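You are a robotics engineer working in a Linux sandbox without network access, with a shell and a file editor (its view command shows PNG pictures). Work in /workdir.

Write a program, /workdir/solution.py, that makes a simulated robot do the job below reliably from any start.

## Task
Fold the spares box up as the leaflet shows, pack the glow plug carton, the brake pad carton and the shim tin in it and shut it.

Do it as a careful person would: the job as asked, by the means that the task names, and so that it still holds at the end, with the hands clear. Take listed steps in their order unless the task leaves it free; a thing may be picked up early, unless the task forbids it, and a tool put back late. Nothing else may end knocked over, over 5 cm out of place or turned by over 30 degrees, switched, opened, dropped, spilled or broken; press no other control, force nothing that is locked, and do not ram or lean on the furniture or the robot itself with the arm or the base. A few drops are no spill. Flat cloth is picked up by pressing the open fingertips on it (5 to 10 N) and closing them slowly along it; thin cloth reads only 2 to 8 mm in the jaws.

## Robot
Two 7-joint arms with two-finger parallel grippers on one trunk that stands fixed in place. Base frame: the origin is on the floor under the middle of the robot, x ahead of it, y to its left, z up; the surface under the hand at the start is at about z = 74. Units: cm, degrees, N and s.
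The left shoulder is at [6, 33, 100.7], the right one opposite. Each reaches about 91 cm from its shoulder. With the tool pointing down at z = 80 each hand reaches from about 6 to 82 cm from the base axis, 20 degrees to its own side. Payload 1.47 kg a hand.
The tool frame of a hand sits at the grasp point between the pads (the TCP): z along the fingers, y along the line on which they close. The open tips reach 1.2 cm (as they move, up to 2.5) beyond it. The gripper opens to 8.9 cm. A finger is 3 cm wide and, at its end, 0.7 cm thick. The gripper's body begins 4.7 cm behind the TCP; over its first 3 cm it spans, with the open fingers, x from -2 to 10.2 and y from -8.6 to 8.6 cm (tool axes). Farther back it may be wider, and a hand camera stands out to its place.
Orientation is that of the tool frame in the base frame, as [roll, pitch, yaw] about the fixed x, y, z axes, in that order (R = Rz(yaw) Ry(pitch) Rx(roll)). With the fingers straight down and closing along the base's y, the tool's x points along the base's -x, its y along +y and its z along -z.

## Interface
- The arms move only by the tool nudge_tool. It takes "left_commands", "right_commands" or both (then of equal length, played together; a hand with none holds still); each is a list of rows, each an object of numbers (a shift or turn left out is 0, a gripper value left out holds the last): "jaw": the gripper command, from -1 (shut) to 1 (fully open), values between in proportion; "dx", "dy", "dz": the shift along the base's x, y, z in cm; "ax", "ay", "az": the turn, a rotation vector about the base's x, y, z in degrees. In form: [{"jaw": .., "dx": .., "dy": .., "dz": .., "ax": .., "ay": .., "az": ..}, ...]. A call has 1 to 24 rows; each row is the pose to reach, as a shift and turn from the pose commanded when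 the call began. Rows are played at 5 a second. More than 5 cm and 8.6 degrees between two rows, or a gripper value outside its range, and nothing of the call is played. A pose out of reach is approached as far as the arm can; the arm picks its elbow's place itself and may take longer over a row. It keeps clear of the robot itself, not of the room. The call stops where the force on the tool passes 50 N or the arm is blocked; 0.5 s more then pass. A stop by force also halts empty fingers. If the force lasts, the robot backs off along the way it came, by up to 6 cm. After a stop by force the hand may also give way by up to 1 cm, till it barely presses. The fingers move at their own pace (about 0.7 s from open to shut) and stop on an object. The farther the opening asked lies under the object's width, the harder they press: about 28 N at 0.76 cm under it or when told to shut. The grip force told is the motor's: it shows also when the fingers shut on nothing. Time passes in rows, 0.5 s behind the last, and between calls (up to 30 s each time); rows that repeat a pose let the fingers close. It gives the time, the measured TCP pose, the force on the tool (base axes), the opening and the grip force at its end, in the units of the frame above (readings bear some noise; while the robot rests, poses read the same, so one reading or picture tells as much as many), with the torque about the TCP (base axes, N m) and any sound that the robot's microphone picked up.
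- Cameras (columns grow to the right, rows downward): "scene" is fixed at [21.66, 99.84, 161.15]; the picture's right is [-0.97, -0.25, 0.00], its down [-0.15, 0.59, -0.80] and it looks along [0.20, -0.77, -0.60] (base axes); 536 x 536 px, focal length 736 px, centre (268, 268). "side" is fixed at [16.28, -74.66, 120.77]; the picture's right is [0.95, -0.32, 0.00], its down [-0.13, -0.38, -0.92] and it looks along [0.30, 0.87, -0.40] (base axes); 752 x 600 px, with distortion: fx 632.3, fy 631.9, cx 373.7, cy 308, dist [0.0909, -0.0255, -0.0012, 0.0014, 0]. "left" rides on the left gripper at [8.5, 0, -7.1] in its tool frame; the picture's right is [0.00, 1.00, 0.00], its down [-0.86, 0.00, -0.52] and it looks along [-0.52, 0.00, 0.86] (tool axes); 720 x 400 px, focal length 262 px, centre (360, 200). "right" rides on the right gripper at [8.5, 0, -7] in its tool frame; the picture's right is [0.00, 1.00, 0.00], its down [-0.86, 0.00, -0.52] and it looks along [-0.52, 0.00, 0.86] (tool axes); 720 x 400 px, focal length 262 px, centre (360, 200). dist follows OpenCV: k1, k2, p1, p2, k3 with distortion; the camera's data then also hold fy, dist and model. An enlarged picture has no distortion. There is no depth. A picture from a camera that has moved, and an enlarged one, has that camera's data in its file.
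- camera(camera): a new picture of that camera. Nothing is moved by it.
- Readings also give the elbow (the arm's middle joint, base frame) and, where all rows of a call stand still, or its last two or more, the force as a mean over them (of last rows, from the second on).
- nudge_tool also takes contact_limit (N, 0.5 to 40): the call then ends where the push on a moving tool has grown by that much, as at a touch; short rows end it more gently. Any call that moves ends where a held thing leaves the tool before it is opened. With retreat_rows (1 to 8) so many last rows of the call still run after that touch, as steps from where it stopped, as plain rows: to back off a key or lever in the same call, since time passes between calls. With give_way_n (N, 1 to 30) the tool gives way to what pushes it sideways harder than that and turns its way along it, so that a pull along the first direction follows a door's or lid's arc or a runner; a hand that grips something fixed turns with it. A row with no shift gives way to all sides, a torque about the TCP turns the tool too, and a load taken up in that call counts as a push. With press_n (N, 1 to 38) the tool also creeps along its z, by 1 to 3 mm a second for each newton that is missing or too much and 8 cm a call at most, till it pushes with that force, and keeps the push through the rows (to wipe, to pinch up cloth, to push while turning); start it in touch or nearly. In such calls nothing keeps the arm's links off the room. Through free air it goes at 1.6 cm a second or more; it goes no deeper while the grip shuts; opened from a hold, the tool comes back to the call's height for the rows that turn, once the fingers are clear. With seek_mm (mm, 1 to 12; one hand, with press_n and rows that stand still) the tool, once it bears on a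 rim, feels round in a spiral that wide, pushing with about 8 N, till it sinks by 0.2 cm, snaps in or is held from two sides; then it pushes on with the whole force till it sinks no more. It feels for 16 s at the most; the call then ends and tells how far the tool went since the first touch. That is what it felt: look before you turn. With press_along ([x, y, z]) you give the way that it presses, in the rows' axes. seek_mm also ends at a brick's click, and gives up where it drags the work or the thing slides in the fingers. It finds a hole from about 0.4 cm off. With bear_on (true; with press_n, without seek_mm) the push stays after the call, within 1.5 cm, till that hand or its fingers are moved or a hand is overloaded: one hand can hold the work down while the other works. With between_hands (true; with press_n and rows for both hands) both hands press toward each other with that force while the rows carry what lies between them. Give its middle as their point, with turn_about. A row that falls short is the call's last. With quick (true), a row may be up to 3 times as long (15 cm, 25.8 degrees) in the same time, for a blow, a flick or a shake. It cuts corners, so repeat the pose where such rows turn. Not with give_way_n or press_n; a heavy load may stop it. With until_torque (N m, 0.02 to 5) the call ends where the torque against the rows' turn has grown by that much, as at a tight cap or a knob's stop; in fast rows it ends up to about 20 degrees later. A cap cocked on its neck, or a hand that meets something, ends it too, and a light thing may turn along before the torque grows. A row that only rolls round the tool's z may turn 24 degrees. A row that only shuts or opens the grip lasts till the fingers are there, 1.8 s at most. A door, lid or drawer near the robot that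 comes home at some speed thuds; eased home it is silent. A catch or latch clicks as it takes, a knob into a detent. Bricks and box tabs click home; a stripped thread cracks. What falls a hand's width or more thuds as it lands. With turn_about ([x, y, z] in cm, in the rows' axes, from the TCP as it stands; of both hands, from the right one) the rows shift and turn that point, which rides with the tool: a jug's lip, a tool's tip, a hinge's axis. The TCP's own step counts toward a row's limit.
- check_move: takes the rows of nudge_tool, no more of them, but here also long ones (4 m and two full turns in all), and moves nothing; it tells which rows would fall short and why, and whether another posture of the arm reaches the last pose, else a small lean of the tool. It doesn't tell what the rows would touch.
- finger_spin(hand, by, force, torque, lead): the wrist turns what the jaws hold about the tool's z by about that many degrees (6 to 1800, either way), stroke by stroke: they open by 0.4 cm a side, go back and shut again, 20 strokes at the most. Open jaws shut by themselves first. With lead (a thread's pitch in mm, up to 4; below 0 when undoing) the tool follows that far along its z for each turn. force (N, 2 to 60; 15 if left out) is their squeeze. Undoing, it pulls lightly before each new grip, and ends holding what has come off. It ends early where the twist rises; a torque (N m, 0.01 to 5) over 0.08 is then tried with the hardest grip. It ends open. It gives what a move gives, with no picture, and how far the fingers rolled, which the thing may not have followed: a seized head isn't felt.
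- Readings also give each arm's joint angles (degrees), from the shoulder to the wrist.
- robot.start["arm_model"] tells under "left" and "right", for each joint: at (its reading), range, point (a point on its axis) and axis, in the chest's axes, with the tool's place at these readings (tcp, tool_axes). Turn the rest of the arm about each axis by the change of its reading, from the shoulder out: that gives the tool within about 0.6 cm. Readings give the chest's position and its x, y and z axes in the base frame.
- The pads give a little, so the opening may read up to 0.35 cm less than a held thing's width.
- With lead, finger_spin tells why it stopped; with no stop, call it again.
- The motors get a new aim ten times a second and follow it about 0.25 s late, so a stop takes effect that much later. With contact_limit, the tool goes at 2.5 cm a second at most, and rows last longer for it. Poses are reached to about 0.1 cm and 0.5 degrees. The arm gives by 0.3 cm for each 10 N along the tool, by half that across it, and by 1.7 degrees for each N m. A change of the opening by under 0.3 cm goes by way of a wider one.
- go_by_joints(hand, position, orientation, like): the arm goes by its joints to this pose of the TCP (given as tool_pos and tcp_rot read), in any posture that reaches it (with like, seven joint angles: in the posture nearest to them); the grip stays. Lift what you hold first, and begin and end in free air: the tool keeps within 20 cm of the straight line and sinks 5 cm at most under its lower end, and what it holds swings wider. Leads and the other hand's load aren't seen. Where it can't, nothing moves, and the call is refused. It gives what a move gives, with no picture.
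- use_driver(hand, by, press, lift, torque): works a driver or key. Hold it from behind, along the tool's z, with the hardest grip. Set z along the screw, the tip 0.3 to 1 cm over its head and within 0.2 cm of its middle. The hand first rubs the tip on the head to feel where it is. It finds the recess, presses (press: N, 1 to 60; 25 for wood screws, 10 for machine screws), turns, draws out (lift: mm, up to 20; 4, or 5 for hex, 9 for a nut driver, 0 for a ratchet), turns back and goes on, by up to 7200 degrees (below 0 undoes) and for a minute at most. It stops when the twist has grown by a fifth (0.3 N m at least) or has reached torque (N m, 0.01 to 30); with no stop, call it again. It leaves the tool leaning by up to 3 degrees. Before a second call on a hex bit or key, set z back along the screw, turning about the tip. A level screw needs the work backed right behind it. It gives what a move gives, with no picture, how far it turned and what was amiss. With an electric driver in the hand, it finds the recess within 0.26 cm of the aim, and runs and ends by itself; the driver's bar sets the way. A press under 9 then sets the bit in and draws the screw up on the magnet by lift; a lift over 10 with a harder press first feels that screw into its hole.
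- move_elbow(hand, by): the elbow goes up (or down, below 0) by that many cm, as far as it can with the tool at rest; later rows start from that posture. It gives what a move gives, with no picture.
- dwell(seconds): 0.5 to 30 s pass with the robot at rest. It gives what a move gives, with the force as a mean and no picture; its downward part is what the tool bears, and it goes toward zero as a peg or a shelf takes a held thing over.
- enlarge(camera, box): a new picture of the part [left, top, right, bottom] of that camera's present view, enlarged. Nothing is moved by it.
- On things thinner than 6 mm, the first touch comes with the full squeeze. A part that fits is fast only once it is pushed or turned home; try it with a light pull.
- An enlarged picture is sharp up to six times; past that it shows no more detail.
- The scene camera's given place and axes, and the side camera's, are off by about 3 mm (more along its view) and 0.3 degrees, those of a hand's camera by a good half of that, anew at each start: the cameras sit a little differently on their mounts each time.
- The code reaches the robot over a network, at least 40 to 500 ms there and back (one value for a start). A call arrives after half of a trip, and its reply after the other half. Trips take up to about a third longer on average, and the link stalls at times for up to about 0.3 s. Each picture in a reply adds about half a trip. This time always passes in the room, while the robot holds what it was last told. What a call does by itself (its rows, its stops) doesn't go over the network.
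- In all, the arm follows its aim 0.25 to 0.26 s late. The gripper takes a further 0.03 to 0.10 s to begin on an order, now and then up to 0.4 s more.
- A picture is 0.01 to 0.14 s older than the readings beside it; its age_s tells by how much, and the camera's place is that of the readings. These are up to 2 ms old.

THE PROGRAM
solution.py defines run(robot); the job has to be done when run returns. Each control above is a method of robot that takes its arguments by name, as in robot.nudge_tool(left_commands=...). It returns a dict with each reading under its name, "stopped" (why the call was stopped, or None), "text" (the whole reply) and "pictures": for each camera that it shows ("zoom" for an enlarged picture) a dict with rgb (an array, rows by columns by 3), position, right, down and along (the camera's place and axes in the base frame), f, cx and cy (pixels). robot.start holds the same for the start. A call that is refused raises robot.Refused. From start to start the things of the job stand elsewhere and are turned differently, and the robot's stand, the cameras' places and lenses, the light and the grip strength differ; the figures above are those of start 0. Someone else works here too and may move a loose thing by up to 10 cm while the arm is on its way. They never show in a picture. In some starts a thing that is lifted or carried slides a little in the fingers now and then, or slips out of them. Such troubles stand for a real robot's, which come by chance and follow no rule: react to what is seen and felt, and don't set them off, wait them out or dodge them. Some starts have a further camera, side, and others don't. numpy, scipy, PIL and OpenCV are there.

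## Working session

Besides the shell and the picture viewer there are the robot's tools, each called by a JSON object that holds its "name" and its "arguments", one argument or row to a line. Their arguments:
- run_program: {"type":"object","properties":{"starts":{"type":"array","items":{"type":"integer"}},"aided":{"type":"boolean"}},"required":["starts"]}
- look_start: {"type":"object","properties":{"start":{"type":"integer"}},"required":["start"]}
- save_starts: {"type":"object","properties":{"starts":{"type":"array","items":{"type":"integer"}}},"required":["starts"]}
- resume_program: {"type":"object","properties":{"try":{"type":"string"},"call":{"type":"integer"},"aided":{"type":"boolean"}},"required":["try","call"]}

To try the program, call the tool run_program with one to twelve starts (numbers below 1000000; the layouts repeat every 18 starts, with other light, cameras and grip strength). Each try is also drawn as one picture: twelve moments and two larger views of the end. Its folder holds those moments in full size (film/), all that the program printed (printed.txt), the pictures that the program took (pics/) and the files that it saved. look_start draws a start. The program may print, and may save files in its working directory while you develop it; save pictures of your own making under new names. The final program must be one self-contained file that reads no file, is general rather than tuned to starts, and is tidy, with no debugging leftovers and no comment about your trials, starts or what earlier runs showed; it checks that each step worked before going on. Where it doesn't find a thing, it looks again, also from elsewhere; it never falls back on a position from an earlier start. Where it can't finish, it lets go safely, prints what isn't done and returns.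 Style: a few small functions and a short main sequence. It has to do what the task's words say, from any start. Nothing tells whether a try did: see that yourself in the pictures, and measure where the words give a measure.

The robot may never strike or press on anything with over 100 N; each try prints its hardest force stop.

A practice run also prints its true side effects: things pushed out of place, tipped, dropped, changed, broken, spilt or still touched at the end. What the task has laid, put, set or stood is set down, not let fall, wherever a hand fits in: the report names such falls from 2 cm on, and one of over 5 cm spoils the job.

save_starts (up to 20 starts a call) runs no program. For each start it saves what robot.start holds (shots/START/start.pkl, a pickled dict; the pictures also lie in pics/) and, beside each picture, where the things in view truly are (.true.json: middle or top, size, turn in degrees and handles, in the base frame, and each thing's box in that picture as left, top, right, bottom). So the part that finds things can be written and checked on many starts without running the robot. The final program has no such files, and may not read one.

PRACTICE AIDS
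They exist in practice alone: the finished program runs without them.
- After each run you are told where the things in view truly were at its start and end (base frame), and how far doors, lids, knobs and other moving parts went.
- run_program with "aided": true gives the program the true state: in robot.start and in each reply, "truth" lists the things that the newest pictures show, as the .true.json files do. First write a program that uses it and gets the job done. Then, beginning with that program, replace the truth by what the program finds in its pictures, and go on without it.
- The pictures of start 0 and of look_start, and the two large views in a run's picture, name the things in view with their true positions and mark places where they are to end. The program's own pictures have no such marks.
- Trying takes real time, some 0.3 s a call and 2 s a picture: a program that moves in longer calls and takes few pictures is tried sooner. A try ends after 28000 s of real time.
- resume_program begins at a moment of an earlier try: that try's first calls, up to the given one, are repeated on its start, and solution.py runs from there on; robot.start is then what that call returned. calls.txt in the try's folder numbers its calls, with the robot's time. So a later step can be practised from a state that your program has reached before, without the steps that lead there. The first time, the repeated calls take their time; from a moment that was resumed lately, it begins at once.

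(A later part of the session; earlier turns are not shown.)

```bash
cd /workdir; ./build.sh dev; cat src/5_tray.py
```

```text
# ---------------------------------------------------------------- folding the tray

STANDS = 80
SIDE_FOLDS = {h: every({h + " side": range(0, 100, 10), h + " front ear": (0, 90), h + " back ear": (0, 90)}) for h in HANDS}
FRONT_FOLDS = [dict(zip(("front", "top", "inner", "left front ear", "right front ear"), angles)) for angles in
               ((0, 0, 0), (0, 2, 25), (25, 5, 25, 90, 90), (50, 5, 25, 90, 90), (52, 48, 28, 90, 90), (52, 40, 64, 90, 90),
                (70, 60, 70, 90, 90), (90, 90, 90, 90, 90))]
FINGER = np.array([(1.55, 0), (1.55, -0.65), (0.8, -1.3), (-0.8, -1.3), (-1.55, -0.65), (-1.55, 0)])


def clear_spot(box, h, shift=0):
    """The place along a side wall at which the finger has most room beside the blank, and that room."""
    rooms = {u: min(room_at(box.point((u, SIDE[h] * 13.5, 0)) + shift, box.spares), 2.2) for u in (2, 0.5, 3.5, -1, -2.5)}
    return max(rooms.items(), key=lambda item: item[1])


def roomier_shift(box):
    """How to shift the blank over free table, so that its front is off the robot and its sides are clear of the spares."""
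    card = card_points(box.state)
    beyond = np.array([box.point((30.5, v, 0)) for v in range(-10, 11, 4)])

    def in_the_way(shift):
        return max((pick(view.card, view.project(beyond + shift)[None]) > 0.5).sum() for view in box.views[:2])

    def cost(shift):
        wrist = box.point((-22, 0, 0)) + shift
        near = max(17.5 - wrist[0], 0) + max(22 - np.hypot(wrist[0] - 6, 33 - abs(wrist[1])), 0)
        tight = sum(2.2 - clear_spot(box, h, shift)[1] for h in HANDS)
        pushed = room_at(np.concatenate([card + k * shift for k in (0.3, 0.6, 1)]), box.spares) < min(room_at(card, box.spares), 1)
        blocked = in_the_way(shift) > in_the_way(0) or abs(box.state["y"] + shift[1]) > max(abs(box.state["y"]), 12)
        return near + 3 * tight + 9 * (pushed or blocked) + 0.4 * np.linalg.norm(shift) + 1.0 * shift.any()

    return min((np.array([dx, dy, 0.0]) for dx in np.arange(0, 10, 1.5) for dy in np.arange(-12, 13, 1.5)), key=cost)


def drag(arms, box, h, shift):
    """Slide the blank along with the fingertip that rests on its base, and let go of it."""
    arms.press(h, 8)
    arms.move(h, shifted(arms.pose[h], shift), step=0.8, press_n=8, press_along=[0, 0, -1])
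    arms.lift_off(h)
    box.state.update(x=box.state["x"] + shift[0], y=box.state["y"] + shift[1])
    box.holder = None


def make_room(arms, box):
    """Shift the blank as long as it lies too near the robot or a spare."""
    for _ in range(3):
        shift, h = roomier_shift(box), OTHER[box.front_hand()]
        if not shift.any():
            return
        arms.travel({h: box.at((4.5, 0, 2.5), SIDE[h] * 90), OTHER[h]: park(box, OTHER[h])}, over=14)
        arms.move(h, box.at((4.5, 0, 0), SIDE[h] * 90), contact_limit=4, step=0.4)
        drag(arms, box, h, shift)
        box.survey()
        track_spares(box)


def look_over_side(arms, box, h, *folds):
    arms.travel({h: box.lookout(h, 0, 6.5, 27)}, over=12)
    box.look(HANDS, *folds)


def release(arms, box):
    if box.holder:
        arms.lift_off(box.holder)
    box.holder = None


def hold_down(arms, box, h, u=None):
    """Pin the base to the table with this hand, at `u` or else across from the clear spot on the other side; gives that."""
    s, worker = SIDE[h], OTHER[h]
    release(arms, box)

    def holder(w):
        return box.at((spot - 1 if u is None else u, s * 2.6, w), s * 90, (0, s * 33))

    for _ in range(3):
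        spot = clear_spot(box, worker)[0]
        arms.travel({h: holder(7), worker: box.lookout(worker, 0, 6.5, 27)}, over=11)
        moved = box.look()
        track_spares(box)
        if moved < 0.8:
            break
    spot = clear_spot(box, worker)[0]
    arms.move(h, holder(2.3))
    arms.move(h, holder(0.3), contact_limit=4, step=0.4)
    arms.press(h, 19, bear_on=True)
    for _ in range(2):
        arms.press(h, 32, shifted(arms.pose[h], arms.force(h) * [0.04, 0.055, 0]), bear_on=True)
    if arms.force(h)[2] < 20 or box.look() > 1.2:
        raise Failed("the base is not held down")
    box.holder = h
    return spot


def lift_edge(arms, box, h, crease, out, length, yaw, angle, push, first):
    """Push on the cut edge of a flat panel and lift it by friction. True if the edge came along.

    If the finger feels no table beside the edge, the blank is drawn in instead.
    """
    out, way = np.array(out, float), box.way(out)

    def beside(w):
        return box.at(crease + out * (length + 0.55) + UP * w, yaw, off=-0.65 * out)

    arms.travel({h: beside(2.5)})
    arms.move(h, beside(0.7))
    if not arms.move(h, beside(-0.7), contact_limit=4, step=0.2):
        arms.lift_off(h)
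        drag(arms, box, box.holder, -2.5 * way)
        return False
    arms.unsure.discard(h)
    arms.nudge(h, UP * -0.12)
    arms.move(h, shifted(arms.pose[h], -way * (0.55 + first / 30)), step=0.15)
    for _ in range(4):
        missing = first - arms.force(h) @ way
        if missing > 1.5:
            arms.nudge(h, -way * min(0.6, missing / 16), step=0.15)
    lag = arms.measured(h)[0] - arms.pose[h][:3]
    give = lag @ way
    start = shifted(arms.pose[h], way * give + UP * lag[2])

    def arc(a, load=1):
        sunk = load * give * np.interp(a, [0, 20], [1, push / first])
        return shifted(start, way * ((length - sunk) * cos(a) - length) + UP * (length - load * push * 0.028) * sin(a))

    arms.move(h, *[arc(a) for a in (0, 1, 2, 4, *np.linspace(6, angle, 15))])
    came = np.linalg.norm(arms.force(h)) > 0.35 * push
    free = shifted(arc(angle, 0), 0.3 * UP)
    arms.move(h, shifted(free, way * 0.6), shifted(free, way * (length * (1 - cos(angle)) + 1.2)), step=1)
    return came


def overfold_side(arms, box, h, u, angle):
    """Go under a side wall's raised edge and fold it far over, so that it springs back to upright."""
    s = SIDE[h]

    def at(x, w, lean=15):
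        return box.at((u, s * (7.65 + x), w), s * 180, (0, s * lean), off=(0, -0.65 * s, 0))

    def arc(a):
        return at(3.5 * cos(a) + 0.15 * sin(a), 0.15 + 3.5 * sin(a) - 0.15 * cos(a), np.interp(a, [20, 60], [10, 15]))

    arms.move(h, at(5.2, 3.5, 10), at(5.2, 0.4, 10), at(4, 0.4, 10), *[arc(a) for a in np.linspace(20, angle, 12)], arc(angle))
    for _ in range(2):
        if np.linalg.norm(arms.force(h)) < 25:
            arms.nudge(h, arc(angle)[:3] - arms.measured(h)[0])
    arms.wait(12)
    arms.move(h, *[at(3.5 * cos(a) + 0.4, 3.5 * sin(a) + 0.4) for a in np.arange(angle - 10, 80, -15)], at(2.2, 3.8), at(2.5, 7))


def raise_side(arms, box, h):
    s, side, angle = SIDE[h], h + " side", 150
    release(arms, box)
    for _ in range(5):
        if not box.holder:
            u = hold_down(arms, box, OTHER[h])
        if box.state[side] > 12 or lift_edge(arms, box, h, (u, s * 7.65, 0), (0, s, 0), 4.35, s * 180, 48, 17, 17):
            arms.travel({h: box.at((u, s * 13.5, 3.5), s * 180)}, over=0 if box.state[side] <= 12 else 10)
            overfold_side(arms, box, h, u, angle)
            angle += 2
        look_over_side(arms, box, h, every({side: range(0, 100, 10), h + " front ear": (-8, -30), h + " back ear": (-8, -30)}))
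        if box.state[side] > STANDS + 2:
            return
    raise Failed(f"the {side} does not stand")


def pinch_ear(arms, box, h, end, angle):
    """Sweep an ear round with one pad and pinch it against its side wall, so that it springs back to square."""
    s = SIDE[h]
    finger = FINGER * [1, s]

    def at(a, gap=None, w=1.4, clear=0):
        along, behind = np.array([end * cos(a), -s * sin(a)]), np.array([end * sin(a), s * cos(a)])
        weight = np.exp(-4 * finger @ behind)
        touch = weight @ finger / weight.sum()
        pad = (6.8 * end, 7.65 * s) + along * (3.6 - touch @ along) + behind * (0.15 + clear - (finger @ behind).min())
        gap = 7.85 - s * pad[1] if gap is None else gap
        return box.at((pad[0], pad[1] + s * gap / 2, w), s * 180, gap=gap)

    arms.travel({h: at(-10, 0, 7, 1.2)}, over=9)
    sweep = [at(a, np.interp(a, [15, 75], [0, 5.5]), np.interp(a, [80, 115], [1, 1.4])) for a in np.linspace(-5, 115, 13)]
    arms.move(h, at(-10, 0, 1, 1.2), *sweep)
    arms.move(h, at(120, 4.6), at(125, 3.9), *[at(a) for a in np.linspace(130, angle, 4)])
    arms.wait(1)
    arms.move(h, at(130, 4), at(110, 5.5), at(95, 5.5), at(80, 5.5), at(75, 5.5, 7))


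def fold_ears(arms, box, h):
    ears = {h + " back ear": 1, h + " front ear": -1}
    for angle in (163, 166, 168, None):
        out = [ear for ear in ears if box.state[ear] < 65]
        if not out:
            return
        if not angle or box.state[h + " side"] < STANDS:
            break
        for ear in out:
            pinch_ear(arms, box, h, ears[ear], angle)
        look_over_side(arms, box, h, *[every({ear: (-10, 10, 30, 50, 90)}) for ear in ears], every({h + " side": range(60, 100, 10)}))
    raise Failed(f"the {h} ears do not stay in")


def stand_front(arms, box, h):
    """Go under the raised inner wall with the finger's narrow side and push the front wall upright."""
    def at(u, w, lean):
        return box.at((u, 0, w), SIDE[h] * 180, (-lean, 0), off=(1.55, 0, 0))

    arms.travel({h: at(-17.3, 4.5, 6)}, over=7)
    arms.move(h, at(-17.3, 0.45, 6))
    arms.move(h, at(-15, 0.45, 6), at(-13.3, 0.55, 8), at(-12.4, 0.6, 8), at(-11.6, 1.2, 10), at(-10.7, 1.9, 12),
              at(-9.3, 2.7, 12), at(-8, 3.2, 10), at(-6.9, 3.4, 8), step=0.4)
    arms.wait(5)
    arms.move(h, at(-9, 3.6, 10), at(-13, 5, 15))


def roll_front(arms, box, h):
    """Roll the inner wall over the ears and down into the tray."""
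    def at(u, w):
        return box.at((u, 0, w), SIDE[h] * 90, (-15, 0), off=(0.65, 0, 0))

    arms.travel({h: at(-14, 5)}, over=0 if box.state["front"] < 25 else 12)
    arms.move(h, at(-10.5, 5.2), at(-7.5, 6.1), at(-6, 6.4), at(-4.6, 6.1), at(-3.3, 5), at(-3.1, 3.8), at(-3.3, 2.7), step=0.4)
    arms.wait(5)
    arms.move(h, at(-3.5, 5), at(-5, 7), at(-8, 8.5))


def pinch_front(arms, box, h):
    """Gather the front and inner walls between the jaws and close them. True if they have come together.

    The inner pad goes past the inner wall's cut edge and pushes low down; if the tabs wedge on the base, it eases up.
    """
    def at(u, w, lean, gap):
        return box.at((u, SIDE[h] * 4, w), SIDE[h] * 90, (-lean, 0), gap, (-gap / 2, 0, 0))

    arms.travel({h: at(-11.5, 2.6, 22, 6)}, over=10)
    arms.move(h, at(-9.5, 2.9, 22, 6), at(-8.3, 3.5, 24, 6), at(-7.1, 3.9, 26, 6), at(-7.1, 3.9, 27, 4), at(-7.15, 3.4, 14, 3.6),
              at(-7.2, 2.5, 0, 3.4), step=0.4)
    arms.move(h, *[at(-7.2, 0.75, 0, gap) for gap in (3.4, 3.4, 3, 2.6, 2.2, 1.8, 1.4)], *[at(-7, 0.75, 0, 0.5)] * 4, step=0.4)
    if arms.width(h) > 1.2:
        arms.move(h, *[at(-7, 1.1, 0, 0.2)] * 5)
    return 0.8 < arms.width(h) < 1.2


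def press_front(arms, box, h):
    """Press on the walls' top with the other hand, and work the jaws till the tabs find their slots and click home."""
    s, presser = SIDE[h], OTHER[h]

    def on_top(w):
        return box.at((-6.75, -s * 4.6, w), -s * 90, (0, -s * 42))

    arms.move(h, box.at((-6.8, s * 4, 1.3), s * 90, (0, s * 20), 1.05), step=0.5)
    arms.jaw(h, 0.7)
    release(arms, box)
    arms.travel({presser: on_top(8)}, over=9)
    arms.move(presser, on_top(5), contact_limit=4, step=0.3)
    for force in (30, 15, 35):
        arms.press(presser, force, rows=10, bear_on=True)
        for gap in (0.2, 0.8, 0.4, 0.95):
            if not arms.clicks:
                arms.jaw(h, gap)
        if arms.clicks:
            arms.jaw(h, 1.5)
            arms.press(presser, 30, rows=8)
            break
    arms.lift_off(presser)
    arms.travel({presser: box.lookout(presser, 4, 14, 32)}, over=12)


def lock_front(arms, box, h):
    """Do what the front wall still needs, till it is seen to stand and its tabs have been heard to click home."""
    for _ in range(9):
        if not box.holder:
            hold_down(arms, box, OTHER[h], 3.4)
        if box.state["front"] < 25 and box.state["top"] + box.state["inner"] < 10:
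            lift_edge(arms, box, h, (-11.8, 0, 0), (-1, 0, 0), 4.47, SIDE[h] * 90, 70, 19, 10)
        else:
            if box.state["front"] < 25:
                stand_front(arms, box, h)
            if box.state["top"] < 35:
                roll_front(arms, box, h)
            if pinch_front(arms, box, h):
                press_front(arms, box, h)
            arms.jaw(h, 3.2 if arms.clicks else 7.5)
            arms.lift_off(h, 8)
        arms.travel({h: box.lookout(h, -8, 6.5, 27)}, over=12)
        box.look(HANDS, FRONT_FOLDS)
        if box.state["front"] > 82 and arms.clicks:
            box.state.update({name: 90 for name in PANELS if name not in LID_PANELS})
            box.folded_at = dict(box.state)
            return
    raise Failed("the front wall is not locked")


def fold_tray(arms, box):
    """Side walls up, ears in, front wall up, over and locked. One hand always pins the base."""
    if box.folded_at:
        return
    make_room(arms, box)
    front = box.front_hand()
    for h in (front, OTHER[front]):
        if box.state[h + " side"] < STANDS:
            raise_side(arms, box, h)
    if min(box.state[f"{OTHER[front]} {end} ear"] for end in ("front", "back")) < 65:
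        if box.holder != front:
            hold_down(arms, box, front, 1)
        fold_ears(arms, box, OTHER[front])
    hold_down(arms, box, OTHER[front], 3.4)
    fold_ears(arms, box, front)
    lock_front(arms, box, front)
    release(arms, box)
```

```bash
cd /workdir; cat src/4_box.py src/8_main.py; cat brief.sh; cat tmp/ends.py
```

```text
# ---------------------------------------------------------------- where the box is

class Box:
    """The box's place and fold angles as last seen, and hand poses given in its frame."""

    def __init__(self, arms):
        self.arms, self.views, self.spares = arms, [], {}
        self.holder = self.folded_at = None
        self.state = {**dict.fromkeys(PANELS, 0.0), "x": 45.0, "y": 5.0, "z": TABLE, "turn": 0.0}
        self.fix = {camera: np.zeros(6) for camera in (*HANDS, "scene")}
        self.grey = {camera: np.zeros(2, np.float32) for camera in self.fix}

    def way(self, uvw):
        return spin(UP * self.state["turn"]) @ uvw

    def point(self, uvw):
        return self.way(uvw) + [self.state[k] for k in "xyz"]

    def local(self, point):
        return (point - self.point((0, 0, 0))) @ spin(UP * self.state["turn"])

    def at(self, tip, yaw, lean=(0, 0), gap=0.0, off=(0, 0, 0)):
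        """The pose with the point `off` from the fingertips' middle at `tip`, the hand leaning toward (u, v)."""
        tilt = self.way((-lean[1], lean[0], 0))
        tcp = self.point(tip) + spin(tilt) @ (UP * tip_length(gap) - self.way(off))
        return np.array([*tcp, yaw + self.state["turn"], *tilt[:2], gap])

    def aimed(self, tip, rise, camera, gap, yaw_near):
        """The pose with the fingertips' middle at `tip`, the hand along `rise`, its camera toward `camera`."""
        z = -unit(self.way(rise))
        y = unit(np.cross(z, self.way(camera)))
        return make_pose(self.point(tip) - z * tip_length(gap), np.c_[np.cross(y, z), y, z], yaw_near + self.state["turn"], gap)

    def lookout(self, h, u, v, w, yaw=90):
        """The pose in which the hand's camera looks straight down from (u, v to the hand's side, w)."""
        toward = np.array([-cos(yaw), -SIDE[h] * sin(yaw), 0])
        return in_reach(h, self.at((u, SIDE[h] * v, w) - 3 * toward - 11.5 * UP, SIDE[h] * yaw, -31 * toward[:2], OPEN))

    def view(self, camera, picture=None):
        picture = picture or self.arms.robot.camera(camera=camera)["pictures"][camera]
        spheres = [ball for h in HANDS if h != camera for ball in self.arms.spheres(h)]
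        return View(picture, self.fix[camera], self.grey[camera], spheres)

    def look(self, cameras=HANDS, *folds):
        """Take pictures and follow the box in them. Each of `folds` is a list of fold angles to choose from.

        Gives how far the box has moved; if it is not near its last place, it is searched for.
        """
        self.views = views = [self.view(camera) for camera in cameras]
        free = {"x": 1.5, "y": 1.5, "turn": 4, **{name: 8 for choices in folds for name in choices[0]}}
        for reach in (0, 12.5, 25):
            state = search_place(views, self.state, reach, 36) if reach else self.state
            for choices in folds:
                state = search_folds(views, state, choices)
            state = fit(views, state, free)
            if agreement(views, state) > 0.55:
                moved = np.hypot(state["x"] - self.state["x"], state["y"] - self.state["y"])
                moved += abs(state["turn"] - self.state["turn"]) / 5
                self.state = state
                return moved
        raise Failed("the box is not where it was")

    def front_hand(self):
        """The hand whose shoulder is farther from the box's front, which leaves it more room there."""
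        return "right" if self.point((-20, 0, 0))[1] > 0 else "left"

    def survey(self, *folds):
        """Look down on the box with both hands, again from its new place if it has moved."""
        height, cameras = 38 if self.state["back"] > 15 else 32, HANDS
        for _ in range(4):
            self.arms.travel({h: self.lookout(h, 4, 7.5, height) for h in HANDS}, over=height - 14)
            try:
                if self.look(cameras, *folds) < 4:
                    return
            except Failed:
                height, cameras = 46, (*HANDS, "scene")
        raise Failed("the box was not found again")


def find_blank(arms, box):
    """Find the flat blank, and learn from it how the hand cameras sit on their mounts."""
    views = [box.view(camera, arms.robot.start["pictures"].get(camera)) for camera in box.fix]
    arms.rest()
    for _ in range(3):
        rough = search_place(views, {**box.state, "x": 45.0, "y": 5.0, "turn": 0.0}, 30, 75)
        for view in views:
            view.learn_grey(rough)
        box.state = fit(views, rough, {"x": 3, "y": 3, "turn": 5}, (2, 1.2, 0.6))
        if agreement(views, box.state) < 0.6:
            box.state.update(x=45.0, y=0.0, turn=0.0)
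        views = []
        for poses in ({h: box.lookout(h, 4, 7.5, 32) for h in HANDS},
                      {h: in_reach(h, box.at((8, SIDE[h] * 13, 15), SIDE[h] * 180, (-8, SIDE[h] * 10), OPEN)) for h in HANDS}):
            arms.travel(poses, over=18)
            views += [box.view(h) for h in HANDS]
        for view in views[::-1]:
            view.learn_grey(box.state)
        state = fit(views, box.state, {"x": 2, "y": 2, "turn": 4, "z": 0.05}, (1.5, 0.8, 0.4, 0.3), [box.fix[h] for h in HANDS])
        if min(agreement([view], state) for view in views) > 0.8:
            box.state, box.views = state, views
            track_spares(box)
            return
        for h in HANDS:
            box.fix[h][:] = 0
        views = views[2:] + [box.view("scene")]
    raise Failed("the blank was not found")



# ---------------------------------------------------------------- the job
# Each step comes with the creases to look at anew if it has to be taken up again.

STEPS = (
    ("find the blank", find_blank, None),
    ("fold the tray", fold_tray, (FRONT_FOLDS, *SIDE_FOLDS.values(), FRONT_FOLDS)),
    ("raise the back wall", raise_back, (LID_FOLDS, *TAB_FOLDS)),
    ("pack the spares", pack, (LID_FOLDS,)),
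    ("bring the box round", bring_round, (LID_FOLDS,)),
    ("shut the lid", shut, (LID_FOLDS, *TAB_FOLDS)),
)


def attempt(arms, box, step, folds):
    """Take a step; after a mishap let go, look at the box and go on from what is seen. True if the step is done."""
    for again in range(6):
        try:
            if again:
                box.holder = None
                arms.let_go()
                if folds:
                    arms.rest()
                    box.survey(*folds)
            step(arms, box)
            return True
        except (Failed, arms.robot.Refused) as mishap:
            print("Mishap:", mishap)
    return False


def stand_back(arms, box):
    arms.let_go()
    arms.travel({h: park(box, h) for h in HANDS}, over=24)


def run(robot):
    arms = Arms(robot)
    box = Box(arms)
    undone = list(itertools.dropwhile(lambda step: attempt(arms, box, *step[1:]), STEPS))
    attempt(arms, box, stand_back, None)
    print("Not done: " + ", ".join(name for name, _, _ in undone) if undone else "The box is packed and shut.")
#!/bin/bash
# brief.sh RUNPREFIX : one-screen digest per start
for d in runs/$1*; do echo "#### $d"; grep -E "^==|!!|passed its limit|blocked|short by|Error|END" $d/log.txt | sed -E 's/^== ([a-z_]+) \[(.*)\] call ([0-9]+).*/\1@\3/' | cut -c1-170 | awk '/@[0-9]+$/{printf "%s ",$0; n=1; next}{if(n)print ""; n=0; print}END{print ""}'; done
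import sys,glob
from PIL import Image, ImageDraw
ds=sorted(glob.glob(sys.argv[1])); M=Image.new('RGB',(4*360,((len(ds)+3)//4)*300))
for k,d in enumerate(ds):
    f=sorted(glob.glob(d+'/pics/*_left.png'))[-1]; im=Image.open(f).convert('RGB').crop((240,110,480,310)).resize((360,300),Image.LANCZOS)
    ImageDraw.Draw(im).text((4,4),d[5:],fill=(255,0,0)); M.paste(im,((k%4)*360,(k//4)*300))
M.save('tmp/a.png')
```

{"name": "run_program", "arguments": {
  "starts": [1115,1133,1151,1127,1145,1126,1130,1135,1094,1128,1163,1169],
  "aided": true
}}

```text
start 1115: the program ran to its end; ended at 635 s after 311 calls; force stops 0; side effects: none; picture: runs/078_start1115/film.png
truly, at the start (base frame, cm): spares box middle [53.9, -4.4, 74.1], turned -43.0 degrees; glow plug carton middle [39.6, 10.8, 74.9], turned 172.0 degrees; spares box inside top [54.0, -4.2, 74.3], turned -43.0 degrees; brake pad carton middle [45.8, 17.5, 74.9], turned 50.0 degrees; shim tin middle [79.5, -11.9, 74.9], turned 71.0 degrees; spares box inner wall middle [44.2, -14.8, 74.1], turned to 0.0 degrees (shut 90.0, open 0.0); spares box wall top middle [45.8, -13.0, 74.1], turned to -0.0 degrees (shut 90.0, open 0.0); spares box front wall middle [47.5, -11.2, 74.1], turned to -0.0 degrees (shut 90.0, open 0.0); spares box right front ear middle [54.6, -18.0, 74.1], turned to -0.0 degrees (shut 90.0, open 0.0); spares box left front ear middle [40.2, -4.6, 74.1], turned to -0.0 degrees (shut 90.0, open 0.0); spares box right side middle [61.1, -11.1, 74.1], turned to 0.0 degrees (shut 90.0, open 0.0); spares box left side middle [46.7, 2.3, 74.1], turned to 0.0 degrees (shut 90.0, open 0.0); spares box left back ear middle [53.1, 9.1, 74.1], turned to 0.0 degrees (shut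 90.0, open 0.0); spares box left lid wing middle [60.0, 15.1, 74.1], turned to 0.0 degrees (shut 90.0, open 0.0); spares box back wall middle [60.3, 2.5, 74.1], turned to -0.0 degrees (shut 90.0, open 0.0); spares box right back ear middle [67.4, -4.3, 74.1], turned to 0.0 degrees (shut 90.0, open 0.0)
truly, at the end (base frame, cm): spares box middle [45.9, -0.1, 74.1], turned -89.0 degrees; glow plug carton middle [44.3, -4.0, 75.2], turned 180.0 degrees; spares box inside top [46.1, 0.0, 74.3], turned -89.0 degrees; brake pad carton middle [44.4, 4.0, 75.2], turned 1.0 degrees; shim tin middle [49.5, 0.4, 75.2], turned 146.0 degrees; spares box right side middle [46.0, -7.7, 76.3], turned to 89.2 degrees (shut 90.0, open 0.0); spares box right lid wing middle [46.3, -7.3, 76.8], turned to 87.3 degrees (shut 90.0, open 0.0); spares box left side middle [45.8, 7.6, 76.3], turned to 89.2 degrees (shut 90.0, open 0.0); spares box left lid wing middle [46.1, 7.2, 76.8], turned to 87.3 degrees (shut 90.0, open 0.0); spares box right front ear middle [39.1, -5.1, 76.3], turned to 89.5 degrees (shut 90.0, open 0.0); spares box left front ear middle [39.0, 4.8, 76.3], turned to 89.5 degrees (shut 90.0, open 0.0)
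truly, parts that move: spares box inner wall turns from 90 (shut) to 0 (open) degrees: 0 at the start, -0.1 to 107.6 on the way, 89.6 at the end; spares box wall top turns from 90 (shut) to 0 (open) degrees: -0 at the start, -0 to 98.8 on the way, 89.7 at the end; spares box front wall turns from 90 (shut) to 0 (open) degrees: -0 at the start, -0.2 to 90.7 on the way, 89.3 at the end; spares box right front ear turns from 90 (shut) to 0 (open) degrees: -0 at the start, -26.9 to 163.5 on the way, 89.5 at the end; spares box left front ear turns from 90 (shut) to 0 (open) degrees: -0 at the start, -25.7 to 162.6 on the way, 89.5 at the end; spares box right side turns from 90 (shut) to 0 (open) degrees: 0 at the start, 0 to 145.6 on the way, 89.2 at the end; spares box left side turns from 90 (shut) to 0 (open) degrees: 0 at the start, 0 to 145.2 on the way, 89.2 at the end; spares box left back ear turns from 90 (shut) to 0 (open) degrees: 0 at the start, -25.6 to 161.4 on the way, 89.5 at the end
The box is packed and shut.
END real 1142s LS=89 LF=90 LB=89 RS=89 RF=90 RB=91 WT=90 IW=90 FW=90 BW=89 LID=90 LW=87 RW=87 FL=90

start 1133: the program ran to its end; ended at 716 s after 282 calls; force stops 0; side effects: none; picture: runs/078_start1133/film.png
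truly, at the start (base frame, cm): spares box middle [53.9, -4.4, 74.1], turned -43.0 degrees; glow plug carton middle [39.6, 10.8, 74.9], turned 172.0 degrees; spares box inside top [54.0, -4.2, 74.3], turned -43.0 degrees; brake pad carton middle [45.8, 17.5, 74.9], turned 50.0 degrees; shim tin middle [79.5, -11.9, 74.9], turned 71.0 degrees; spares box right front ear middle [54.6, -18.0, 74.1], turned to -0.0 degrees (shut 90.0, open 0.0); spares box inner wall middle [44.2, -14.8, 74.1], turned to 0.0 degrees (shut 90.0, open 0.0); spares box wall top middle [45.8, -13.0, 74.1], turned to -0.0 degrees (shut 90.0, open 0.0); spares box front wall middle [47.5, -11.2, 74.1], turned to -0.0 degrees (shut 90.0, open 0.0); spares box right side middle [61.1, -11.1, 74.1], turned to 0.0 degrees (shut 90.0, open 0.0); spares box left front ear middle [40.2, -4.6, 74.1], turned to -0.0 degrees (shut 90.0, open 0.0); spares box right back ear middle [67.4, -4.3, 74.1], turned to 0.0 degrees (shut 90.0, open 0.0); spares box left back ear middle [53.1, 9.1, 74.1], turned to 0.0 degrees (shut 90.0, open 0.0); spares box left side middle [46.7, 2.3, 74.1], turned to 0.0 degrees (shut 90.0, open 0.0); spares box left lid wing middle [60.0, 15.1, 74.1], turned to 0.0 degrees (shut 90.0, open 0.0); spares box back wall middle [60.3, 2.5, 74.1], turned to -0.0 degrees (shut 90.0, open 0.0)
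truly, at the end (base frame, cm): spares box middle [45.8, -0.3, 74.1], turned -89.0 degrees; glow plug carton middle [44.0, -4.3, 75.2], turned -179.0 degrees; spares box inside top [46.0, -0.3, 74.3], turned -89.0 degrees; brake pad carton middle [44.0, 3.8, 75.2], turned 1.0 degrees; shim tin middle [49.2, 0.4, 75.2], turned 146.0 degrees; spares box right side middle [45.9, -8.0, 76.3], turned to 89.2 degrees (shut 90.0, open 0.0); spares box right lid wing middle [46.2, -7.6, 76.8], turned to 87.3 degrees (shut 90.0, open 0.0); spares box left side middle [45.7, 7.4, 76.3], turned to 89.2 degrees (shut 90.0, open 0.0); spares box left lid wing middle [46.0, 7.0, 76.8], turned to 87.3 degrees (shut 90.0, open 0.0); spares box right front ear middle [39.0, -5.4, 76.3], turned to 89.5 degrees (shut 90.0, open 0.0); spares box left front ear middle [38.9, 4.6, 76.3], turned to 89.5 degrees (shut 90.0, open 0.0)
truly, parts that move: spares box right front ear turns from 90 (shut) to 0 (open) degrees: -0 at the start, -25.2 to 162.2 on the way, 89.5 at the end; spares box inner wall turns from 90 (shut) to 0 (open) degrees: 0 at the start, 0 to 108.8 on the way, 89.9 at the end; spares box wall top turns from 90 (shut) to 0 (open) degrees: -0 at the start, -0 to 92.1 on the way, 89.5 at the end; spares box front wall turns from 90 (shut) to 0 (open) degrees: -0 at the start, -0.1 to 90.7 on the way, 89.3 at the end; spares box right side turns from 90 (shut) to 0 (open) degrees: 0 at the start, 0 to 145 on the way, 89.2 at the end; spares box left front ear turns from 90 (shut) to 0 (open) degrees: -0 at the start, -24 to 164.2 on the way, 89.5 at the end; spares box right back ear turns from 90 (shut) to 0 (open) degrees: 0 at the start, -25.2 to 165 on the way, 91.3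 at the end; spares box left back ear turns from 90 (shut) to 0 (open) degrees: 0 at the start, -24 to 162.4 on the way, 91.3 at the end
The box is packed and shut.
END real 1189s LS=88 LF=90 LB=92 RS=88 RF=90 RB=92 WT=89 IW=90 FW=91 BW=89 LID=91 LW=87 RW=87 FL=89

start 1151: the program ran to its end; ended at 744 s after 303 calls; force stops 0; side effects: none; picture: runs/078_start1151/film.png
truly, at the start (base frame, cm): spares box middle [53.9, -4.4, 74.1], turned -43.0 degrees; glow plug carton middle [39.6, 10.8, 74.9], turned 172.0 degrees; spares box inside top [54.0, -4.2, 74.3], turned -43.0 degrees; brake pad carton middle [45.8, 17.5, 74.9], turned 50.0 degrees; shim tin middle [79.5, -11.9, 74.9], turned 71.0 degrees; spares box wall top middle [45.8, -13.0, 74.1], turned to -0.0 degrees (shut 90.0, open 0.0); spares box inner wall middle [44.2, -14.8, 74.1], turned to 0.0 degrees (shut 90.0, open 0.0); spares box front wall middle [47.5, -11.2, 74.1], turned to -0.0 degrees (shut 90.0, open 0.0); spares box left front ear middle [40.2, -4.6, 74.1], turned to -0.0 degrees (shut 90.0, open 0.0); spares box right front ear middle [54.6, -18.0, 74.1], turned to -0.0 degrees (shut 90.0, open 0.0); spares box left side middle [46.7, 2.3, 74.1], turned to 0.0 degrees (shut 90.0, open 0.0); spares box right side middle [61.1, -11.1, 74.1], turned to 0.0 degrees (shut 90.0, open 0.0); spares box left back ear middle [53.1, 9.1, 74.1], turned to 0.0 degrees (shut 90.0, open 0.0); spares box back wall middle [60.3, 2.5, 74.1], turned to -0.0 degrees (shut 90.0, open 0.0); spares box left lid wing middle [60.0, 15.1, 74.1], turned to 0.0 degrees (shut 90.0, open 0.0); spares box right back ear middle [67.4, -4.3, 74.1], turned to 0.0 degrees (shut 90.0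, open 0.0)
truly, at the end (base frame, cm): spares box middle [45.8, 0.3, 74.1], turned -89.0 degrees; glow plug carton middle [44.1, -3.8, 75.2], turned -179.0 degrees; spares box inside top [46.0, 0.3, 74.3], turned -89.0 degrees; brake pad carton middle [44.1, 4.2, 75.2], turned 1.0 degrees; shim tin middle [49.3, 1.0, 75.2], turned 146.0 degrees; spares box left side middle [45.7, 8.0, 76.3], turned to 89.2 degrees (shut 90.0, open 0.0); spares box left lid wing middle [46.0, 7.6, 76.8], turned to 87.3 degrees (shut 90.0, open 0.0); spares box right side middle [45.9, -7.3, 76.3], turned to 89.2 degrees (shut 90.0, open 0.0); spares box right lid wing middle [46.2, -6.9, 76.8], turned to 87.3 degrees (shut 90.0, open 0.0); spares box left front ear middle [38.9, 5.2, 76.3], turned to 89.5 degrees (shut 90.0, open 0.0); spares box right front ear middle [39.0, -4.7, 76.3], turned to 89.5 degrees (shut 90.0, open 0.0)
truly, parts that move: spares box wall top turns from 90 (shut) to 0 (open) degrees: -0 at the start, -0 to 98.7 on the way, 89.9 at the end; spares box inner wall turns from 90 (shut) to 0 (open) degrees: 0 at the start, 0 to 109.3 on the way, 90 at the end; spares box front wall turns from 90 (shut) to 0 (open) degrees: -0 at the start, -0.2 to 90.8 on the way, 89.3 at the end; spares box left front ear turns from 90 (shut) to 0 (open) degrees: -0 at the start, -25 to 162.2 on the way, 89.5 at the end; spares box right front ear turns from 90 (shut) to 0 (open) degrees: -0 at the start, -23.8 to 160.3 on the way, 89.5 at the end; spares box left side turns from 90 (shut) to 0 (open) degrees: 0 at the start, 0 to 144.9 on the way, 89.2 at the end; spares box right side turns from 90 (shut) to 0 (open) degrees: 0 at the start, 0 to 144.5 on the way,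 89.2 at the end; spares box left back ear turns from 90 (shut) to 0 (open) degrees: 0 at the start, -25 to 162.2 on the way, 90 at the end
The box is packed and shut.
END real 1242s LS=88 LF=90 LB=91 RS=88 RF=89 RB=91 WT=90 IW=90 FW=90 BW=89 LID=91 LW=86 RW=86 FL=88

start 1127: the program ran to its end; ended at 698 s after 317 calls; force stops 0; side effects: none; picture: runs/078_start1127/film.png
truly, at the start (base frame, cm): spares box middle [35.7, 14.0, 74.1], turned -96.0 degrees; glow plug carton middle [31.9, 30.1, 74.9], turned 97.0 degrees; spares box inside top [35.8, 14.0, 74.3], turned -96.0 degrees; brake pad carton middle [56.6, 28.6, 74.9], turned 116.0 degrees; shim tin middle [41.3, -12.0, 74.9], turned -27.0 degrees; spares box right back ear middle [43.9, 3.3, 74.1], turned to 0.0 degrees (shut 90.0, open 0.0); spares box right lid wing middle [53.0, 3.3, 74.1], turned to 0.0 degrees (shut 90.0, open 0.0); spares box right side middle [34.6, 4.2, 74.1], turned to 0.0 degrees (shut 90.0, open 0.0); spares box back wall middle [45.0, 13.0, 74.1], turned to -0.0 degrees (shut 90.0, open 0.0); spares box lid middle [53.7, 12.1, 74.1], turned to -0.0 degrees (shut 90.0, open 0.0); spares box lid flap middle [62.0, 11.2, 74.1], turned to 0.0 degrees (shut 90.0, open 0.0); spares box right front ear middle [25.2, 5.2, 74.1], turned to -0.0 degrees (shut 90.0, open 0.0); spares box left side middle [36.7, 23.7, 74.1], turned to 0.0 degrees (shut 90.0, open 0.0); spares box left front ear middle [27.2, 24.7, 74.1], turned to -0.0 degrees (shut 90.0, open 0.0); spares box left back ear middle [45.9, 22.7, 74.1], turned to 0.0 degrees (shut 90.0, open 0.0); spares box left lid wing middle [54.9, 20.8, 74.1], turned to 0.0 degrees (shut 90.0, open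 0.0)
truly, at the end (base frame, cm): spares box middle [46.1, 2.8, 74.1], turned -90.0 degrees; glow plug carton middle [43.7, -1.3, 75.2], turned 0.0 degrees; spares box inside top [46.3, 2.8, 74.3], turned -90.0 degrees; brake pad carton middle [44.6, 6.6, 75.2], turned 179.0 degrees; shim tin middle [49.3, 3.1, 75.2], turned -17.0 degrees; sealed bearing middle [56.5, -38.0, 74.4], turned -90.0 degrees; sealed bearing middle [56.5, -32.0, 74.4], turned -90.0 degrees; sealed bearing middle [62.5, -38.0, 74.4], turned -90.0 degrees; sealed bearing middle [62.5, -32.0, 74.4], turned -90.0 degrees; spares box left side middle [46.2, 10.5, 76.3], turned to 89.2 degrees (shut 90.0, open 0.0); spares box left lid wing middle [46.4, 10.1, 76.8], turned to 87.3 degrees (shut 90.0, open 0.0); spares box left front ear middle [39.3, 7.8, 76.3], turned to 89.5 degrees (shut 90.0, open 0.0); spares box wall top middle [39.3, 2.8, 78.5], turned to 89.7 degrees (shut 90.0, open 0.0); geared output shaft middle [71.0, -37.5, 77.3], turned -90.0 degrees; spares box left back ear middle [53.0, 8.0, 76.3], turned to 89.5 degrees (shut 90.0, open 0.0); input shaft middle [71.0, -30.5, 78.3], turned -90.0 degrees
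truly, parts that move: spares box right back ear turns from 90 (shut) to 0 (open) degrees: 0 at the start, -27.3 to 162.5 on the way, 89.5 at the end; spares box right lid wing turns from 90 (shut) to 0 (open) degrees: 0 at the start, -0.6 to 92.4 on the way, 87.3 at the end; spares box right side turns from 90 (shut) to 0 (open) degrees: 0 at the start, 0 to 145.8 on the way, 89.2 at the end; spares box back wall turns from 90 (shut) to 0 (open) degrees: -0 at the start, -0.8 to 90.6 on the way, 89.7 at the end; spares box lid turns from 90 (shut) to 0 (open) degrees: -0 at the start, -0.3 to 90.5 on the way, 90.5 at the end; spares box lid flap turns from 90 (shut) to 0 (open) degrees: 0 at the start, 0 to 103.2 on the way, 88.1 at the end; spares box right front ear turns from 90 (shut) to 0 (open) degrees: -0 at the start, -27.3 to 166.2 on the way, 89.5 at the end; spares box left side turns from 90 (shut) to 0 (open) degrees: 0 at the start, 0 to 147.7 on the way, 89.2 at the end
The box is packed and shut.
END real 1193s RS=89 RF=90 RB=91 LS=90 LF=90 LB=90 WT=90 IW=91 FW=91 BW=91 LID=90 RW=86 LW=86 FL=89

start 1145: the program ran to its end; ended at 684 s after 288 calls; force stops 0; side effects: none; picture: runs/078_start1145/film.png
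truly, at the start (base frame, cm): spares box middle [35.7, 14.0, 74.1], turned -96.0 degrees; glow plug carton middle [31.9, 30.1, 74.9], turned 97.0 degrees; spares box inside top [35.9, 13.9, 74.3], turned -96.0 degrees; brake pad carton middle [56.6, 28.6, 74.9], turned 116.0 degrees; shim tin middle [41.3, -12.0, 74.9], turned -27.0 degrees; spares box left back ear middle [45.9, 22.7, 74.1], turned to 0.0 degrees (shut 90.0, open 0.0); spares box left side middle [36.7, 23.7, 74.1], turned to 0.0 degrees (shut 90.0, open 0.0); spares box left lid wing middle [54.9, 20.8, 74.1], turned to 0.0 degrees (shut 90.0, open 0.0); spares box left front ear middle [27.2, 24.7, 74.1], turned to -0.0 degrees (shut 90.0, open 0.0); spares box back wall middle [45.0, 13.0, 74.1], turned to -0.0 degrees (shut 90.0, open 0.0); spares box right back ear middle [43.9, 3.2, 74.1], turned to 0.0 degrees (shut 90.0, open 0.0); spares box right lid wing middle [53.0, 3.2, 74.1], turned to 0.0 degrees (shut 90.0, open 0.0); spares box lid middle [53.7, 12.0, 74.1], turned to -0.0 degrees (shut 90.0, open 0.0); spares box right side middle [34.6, 4.2, 74.1], turned to 0.0 degrees (shut 90.0, open 0.0); spares box front wall middle [26.4, 15.0, 74.1], turned to -0.0 degrees (shut 90.0, open 0.0); spares box wall top middle [23.9, 15.2, 74.1], turned to -0.0 degrees (shut 90.0, open 0.0)
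truly, at the end (base frame, cm): spares box middle [45.9, 2.4, 74.1], turned -93.0 degrees; glow plug carton middle [43.8, -1.5, 75.2], turned -3.0 degrees; spares box inside top [46.0, 2.4, 74.3], turned -93.0 degrees; brake pad carton middle [44.3, 6.6, 75.2], turned 177.0 degrees; shim tin middle [49.1, 2.7, 75.2], turned -16.0 degrees; sealed bearing middle [56.5, -38.0, 74.4], turned -90.0 degrees; sealed bearing middle [56.5, -32.0, 74.4], turned -90.0 degrees; sealed bearing middle [62.5, -38.0, 74.4], turned -90.0 degrees; sealed bearing middle [62.5, -32.0, 74.4], turned -90.0 degrees; spares box left side middle [46.2, 10.1, 76.3], turned to 89.1 degrees (shut 90.0, open 0.0); spares box left lid wing middle [46.5, 9.7, 76.8], turned to 87.3 degrees (shut 90.0, open 0.0); spares box left front ear middle [39.3, 7.7, 76.3], turned to 89.5 degrees (shut 90.0, open 0.0); geared output shaft middle [71.0, -37.5, 77.3], turned -90.0 degrees; spares box wall top middle [39.0, 2.8, 78.5], turned to 89.4 degrees (shut 90.0, open 0.0); spares box right side middle [45.5, -5.2, 76.3], turned to 89.1 degrees (shut 90.0, open 0.0); spares box right lid wing middle [45.8, -4.8, 76.8], turned to 87.3 degrees (shut 90.0, open 0.0)
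truly, parts that move: spares box left back ear turns from 90 (shut) to 0 (open) degrees: 0 at the start, -26.7 to 161.6 on the way, 90 at the end; spares box left side turns from 90 (shut) to 0 (open) degrees: 0 at the start, 0 to 145.5 on the way, 89.1 at the end; spares box left lid wing turns from 90 (shut) to 0 (open) degrees: 0 at the start, -0.2 to 93.4 on the way, 87.3 at the end; spares box left front ear turns from 90 (shut) to 0 (open) degrees: -0 at the start, -26.7 to 161.5 on the way, 89.5 at the end; spares box back wall turns from 90 (shut) to 0 (open) degrees: -0 at the start, -0.9 to 90.6 on the way, 89 at the end; spares box right back ear turns from 90 (shut) to 0 (open) degrees: 0 at the start, -27.6 to 162.9 on the way, 90.8 at the end; spares box right lid wing turns from 90 (shut) to 0 (open) degrees: 0 at the start, 0 to 95.2 on the way, 87.3 at the end; spares box lid turns from 90 (shut) to 0 (open) degrees: -0 at the start, -0.2 to 91.2 on the way, 91.2 at the end
The box is packed and shut.
END real 1208s RS=89 RF=90 RB=92 LS=89 LF=90 LB=91 WT=88 IW=91 FW=90 BW=89 LID=91 RW=87 LW=87 FL=89

start 1126: the program ran to its end; ended at 699 s after 282 calls; force stops 0; side effects: none; picture: runs/078_start1126/film.png
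truly, at the start (base frame, cm): spares box middle [56.0, -3.8, 74.1], turned -55.0 degrees; glow plug carton middle [38.5, 7.5, 74.9], turned 39.0 degrees; spares box inside top [56.2, -3.7, 74.3], turned -55.0 degrees; brake pad carton middle [57.1, 17.7, 74.9], turned 5.0 degrees; shim tin middle [63.3, -23.8, 74.9], turned -104.0 degrees; spares box right front ear middle [53.9, -17.4, 74.1], turned to -0.0 degrees (shut 90.0, open 0.0); spares box left back ear middle [57.9, 9.5, 74.1], turned to 0.0 degrees (shut 90.0, open 0.0); spares box left lid wing middle [65.9, 14.0, 74.1], turned to 0.0 degrees (shut 90.0, open 0.0); spares box right side middle [61.7, -11.8, 74.1], turned to 0.0 degrees (shut 90.0, open 0.0); spares box left side middle [50.3, 4.2, 74.1], turned to 0.0 degrees (shut 90.0, open 0.0); spares box front wall middle [48.4, -9.3, 74.1], turned to -0.0 degrees (shut 90.0, open 0.0); spares box wall top middle [46.4, -10.7, 74.1], turned to -0.0 degrees (shut 90.0, open 0.0); spares box inner wall middle [44.4, -12.1, 74.1], turned to 0.0 degrees (shut 90.0, open 0.0); spares box lid middle [70.8, 6.7, 74.1], turned to 0.0 degrees (shut 90.0, open 0.0); spares box back wall middle [63.6, 1.6, 74.1], turned to -0.0 degrees (shut 90.0, open 0.0); spares box right back ear middle [69.3, -6.4, 74.1], turned to 0.0 degrees (shut 90.0, open 0.0)
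truly, at the end (base frame, cm): spares box middle [45.7, 0.3, 74.1], turned -88.0 degrees; glow plug carton middle [44.3, -3.7, 75.2], turned 1.0 degrees; spares box inside top [45.9, 0.3, 74.3], turned -88.0 degrees; brake pad carton middle [44.1, 4.3, 75.2], turned 1.0 degrees; shim tin middle [48.9, 0.5, 75.2], turned -88.0 degrees; spares box left side middle [45.5, 8.0, 76.3], turned to 89.1 degrees (shut 90.0, open 0.0); spares box left lid wing middle [45.7, 7.6, 76.8], turned to 87.3 degrees (shut 90.0, open 0.0); spares box right side middle [45.9, -7.4, 76.3], turned to 89.1 degrees (shut 90.0, open 0.0); spares box right lid wing middle [46.1, -7.0, 76.8], turned to 87.3 degrees (shut 90.0, open 0.0); spares box left front ear middle [38.7, 5.1, 76.3], turned to 89.5 degrees (shut 90.0, open 0.0); spares box right front ear middle [39.0, -4.8, 76.3], turned to 89.5 degrees (shut 90.0, open 0.0)
truly, parts that move: spares box right front ear turns from 90 (shut) to 0 (open) degrees: -0 at the start, -23.4 to 161.3 on the way, 89.5 at the end; spares box left back ear turns from 90 (shut) to 0 (open) degrees: 0 at the start, -23.5 to 161.6 on the way, 89.5 at the end; spares box left lid wing turns from 90 (shut) to 0 (open) degrees: 0 at the start, 0 to 87.3 on the way, 87.3 at the end; spares box right side turns from 90 (shut) to 0 (open) degrees: 0 at the start, 0 to 144.3 on the way, 89.1 at the end; spares box left side turns from 90 (shut) to 0 (open) degrees: 0 at the start, 0 to 144.4 on the way, 89.1 at the end; spares box front wall turns from 90 (shut) to 0 (open) degrees: -0 at the start, -0.2 to 91.4 on the way, 89.4 at the end; spares box wall top turns from 90 (shut) to 0 (open) degrees: -0 at the start, -0 to 88.2 on the way, 88.2 at the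 end; spares box inner wall turns from 90 (shut) to 0 (open) degrees: 0 at the start, 0 to 119.5 on the way, 92.3 at the end
The box is packed and shut.
END real 1149s LS=88 LF=90 LB=91 RS=88 RF=90 RB=91 WT=88 IW=93 FW=91 BW=91 LID=89 LW=86 RW=86 FL=88

start 1130: the program ran to its end; ended at 657 s after 278 calls; force stops 0; side effects: none; picture: runs/078_start1130/film.png
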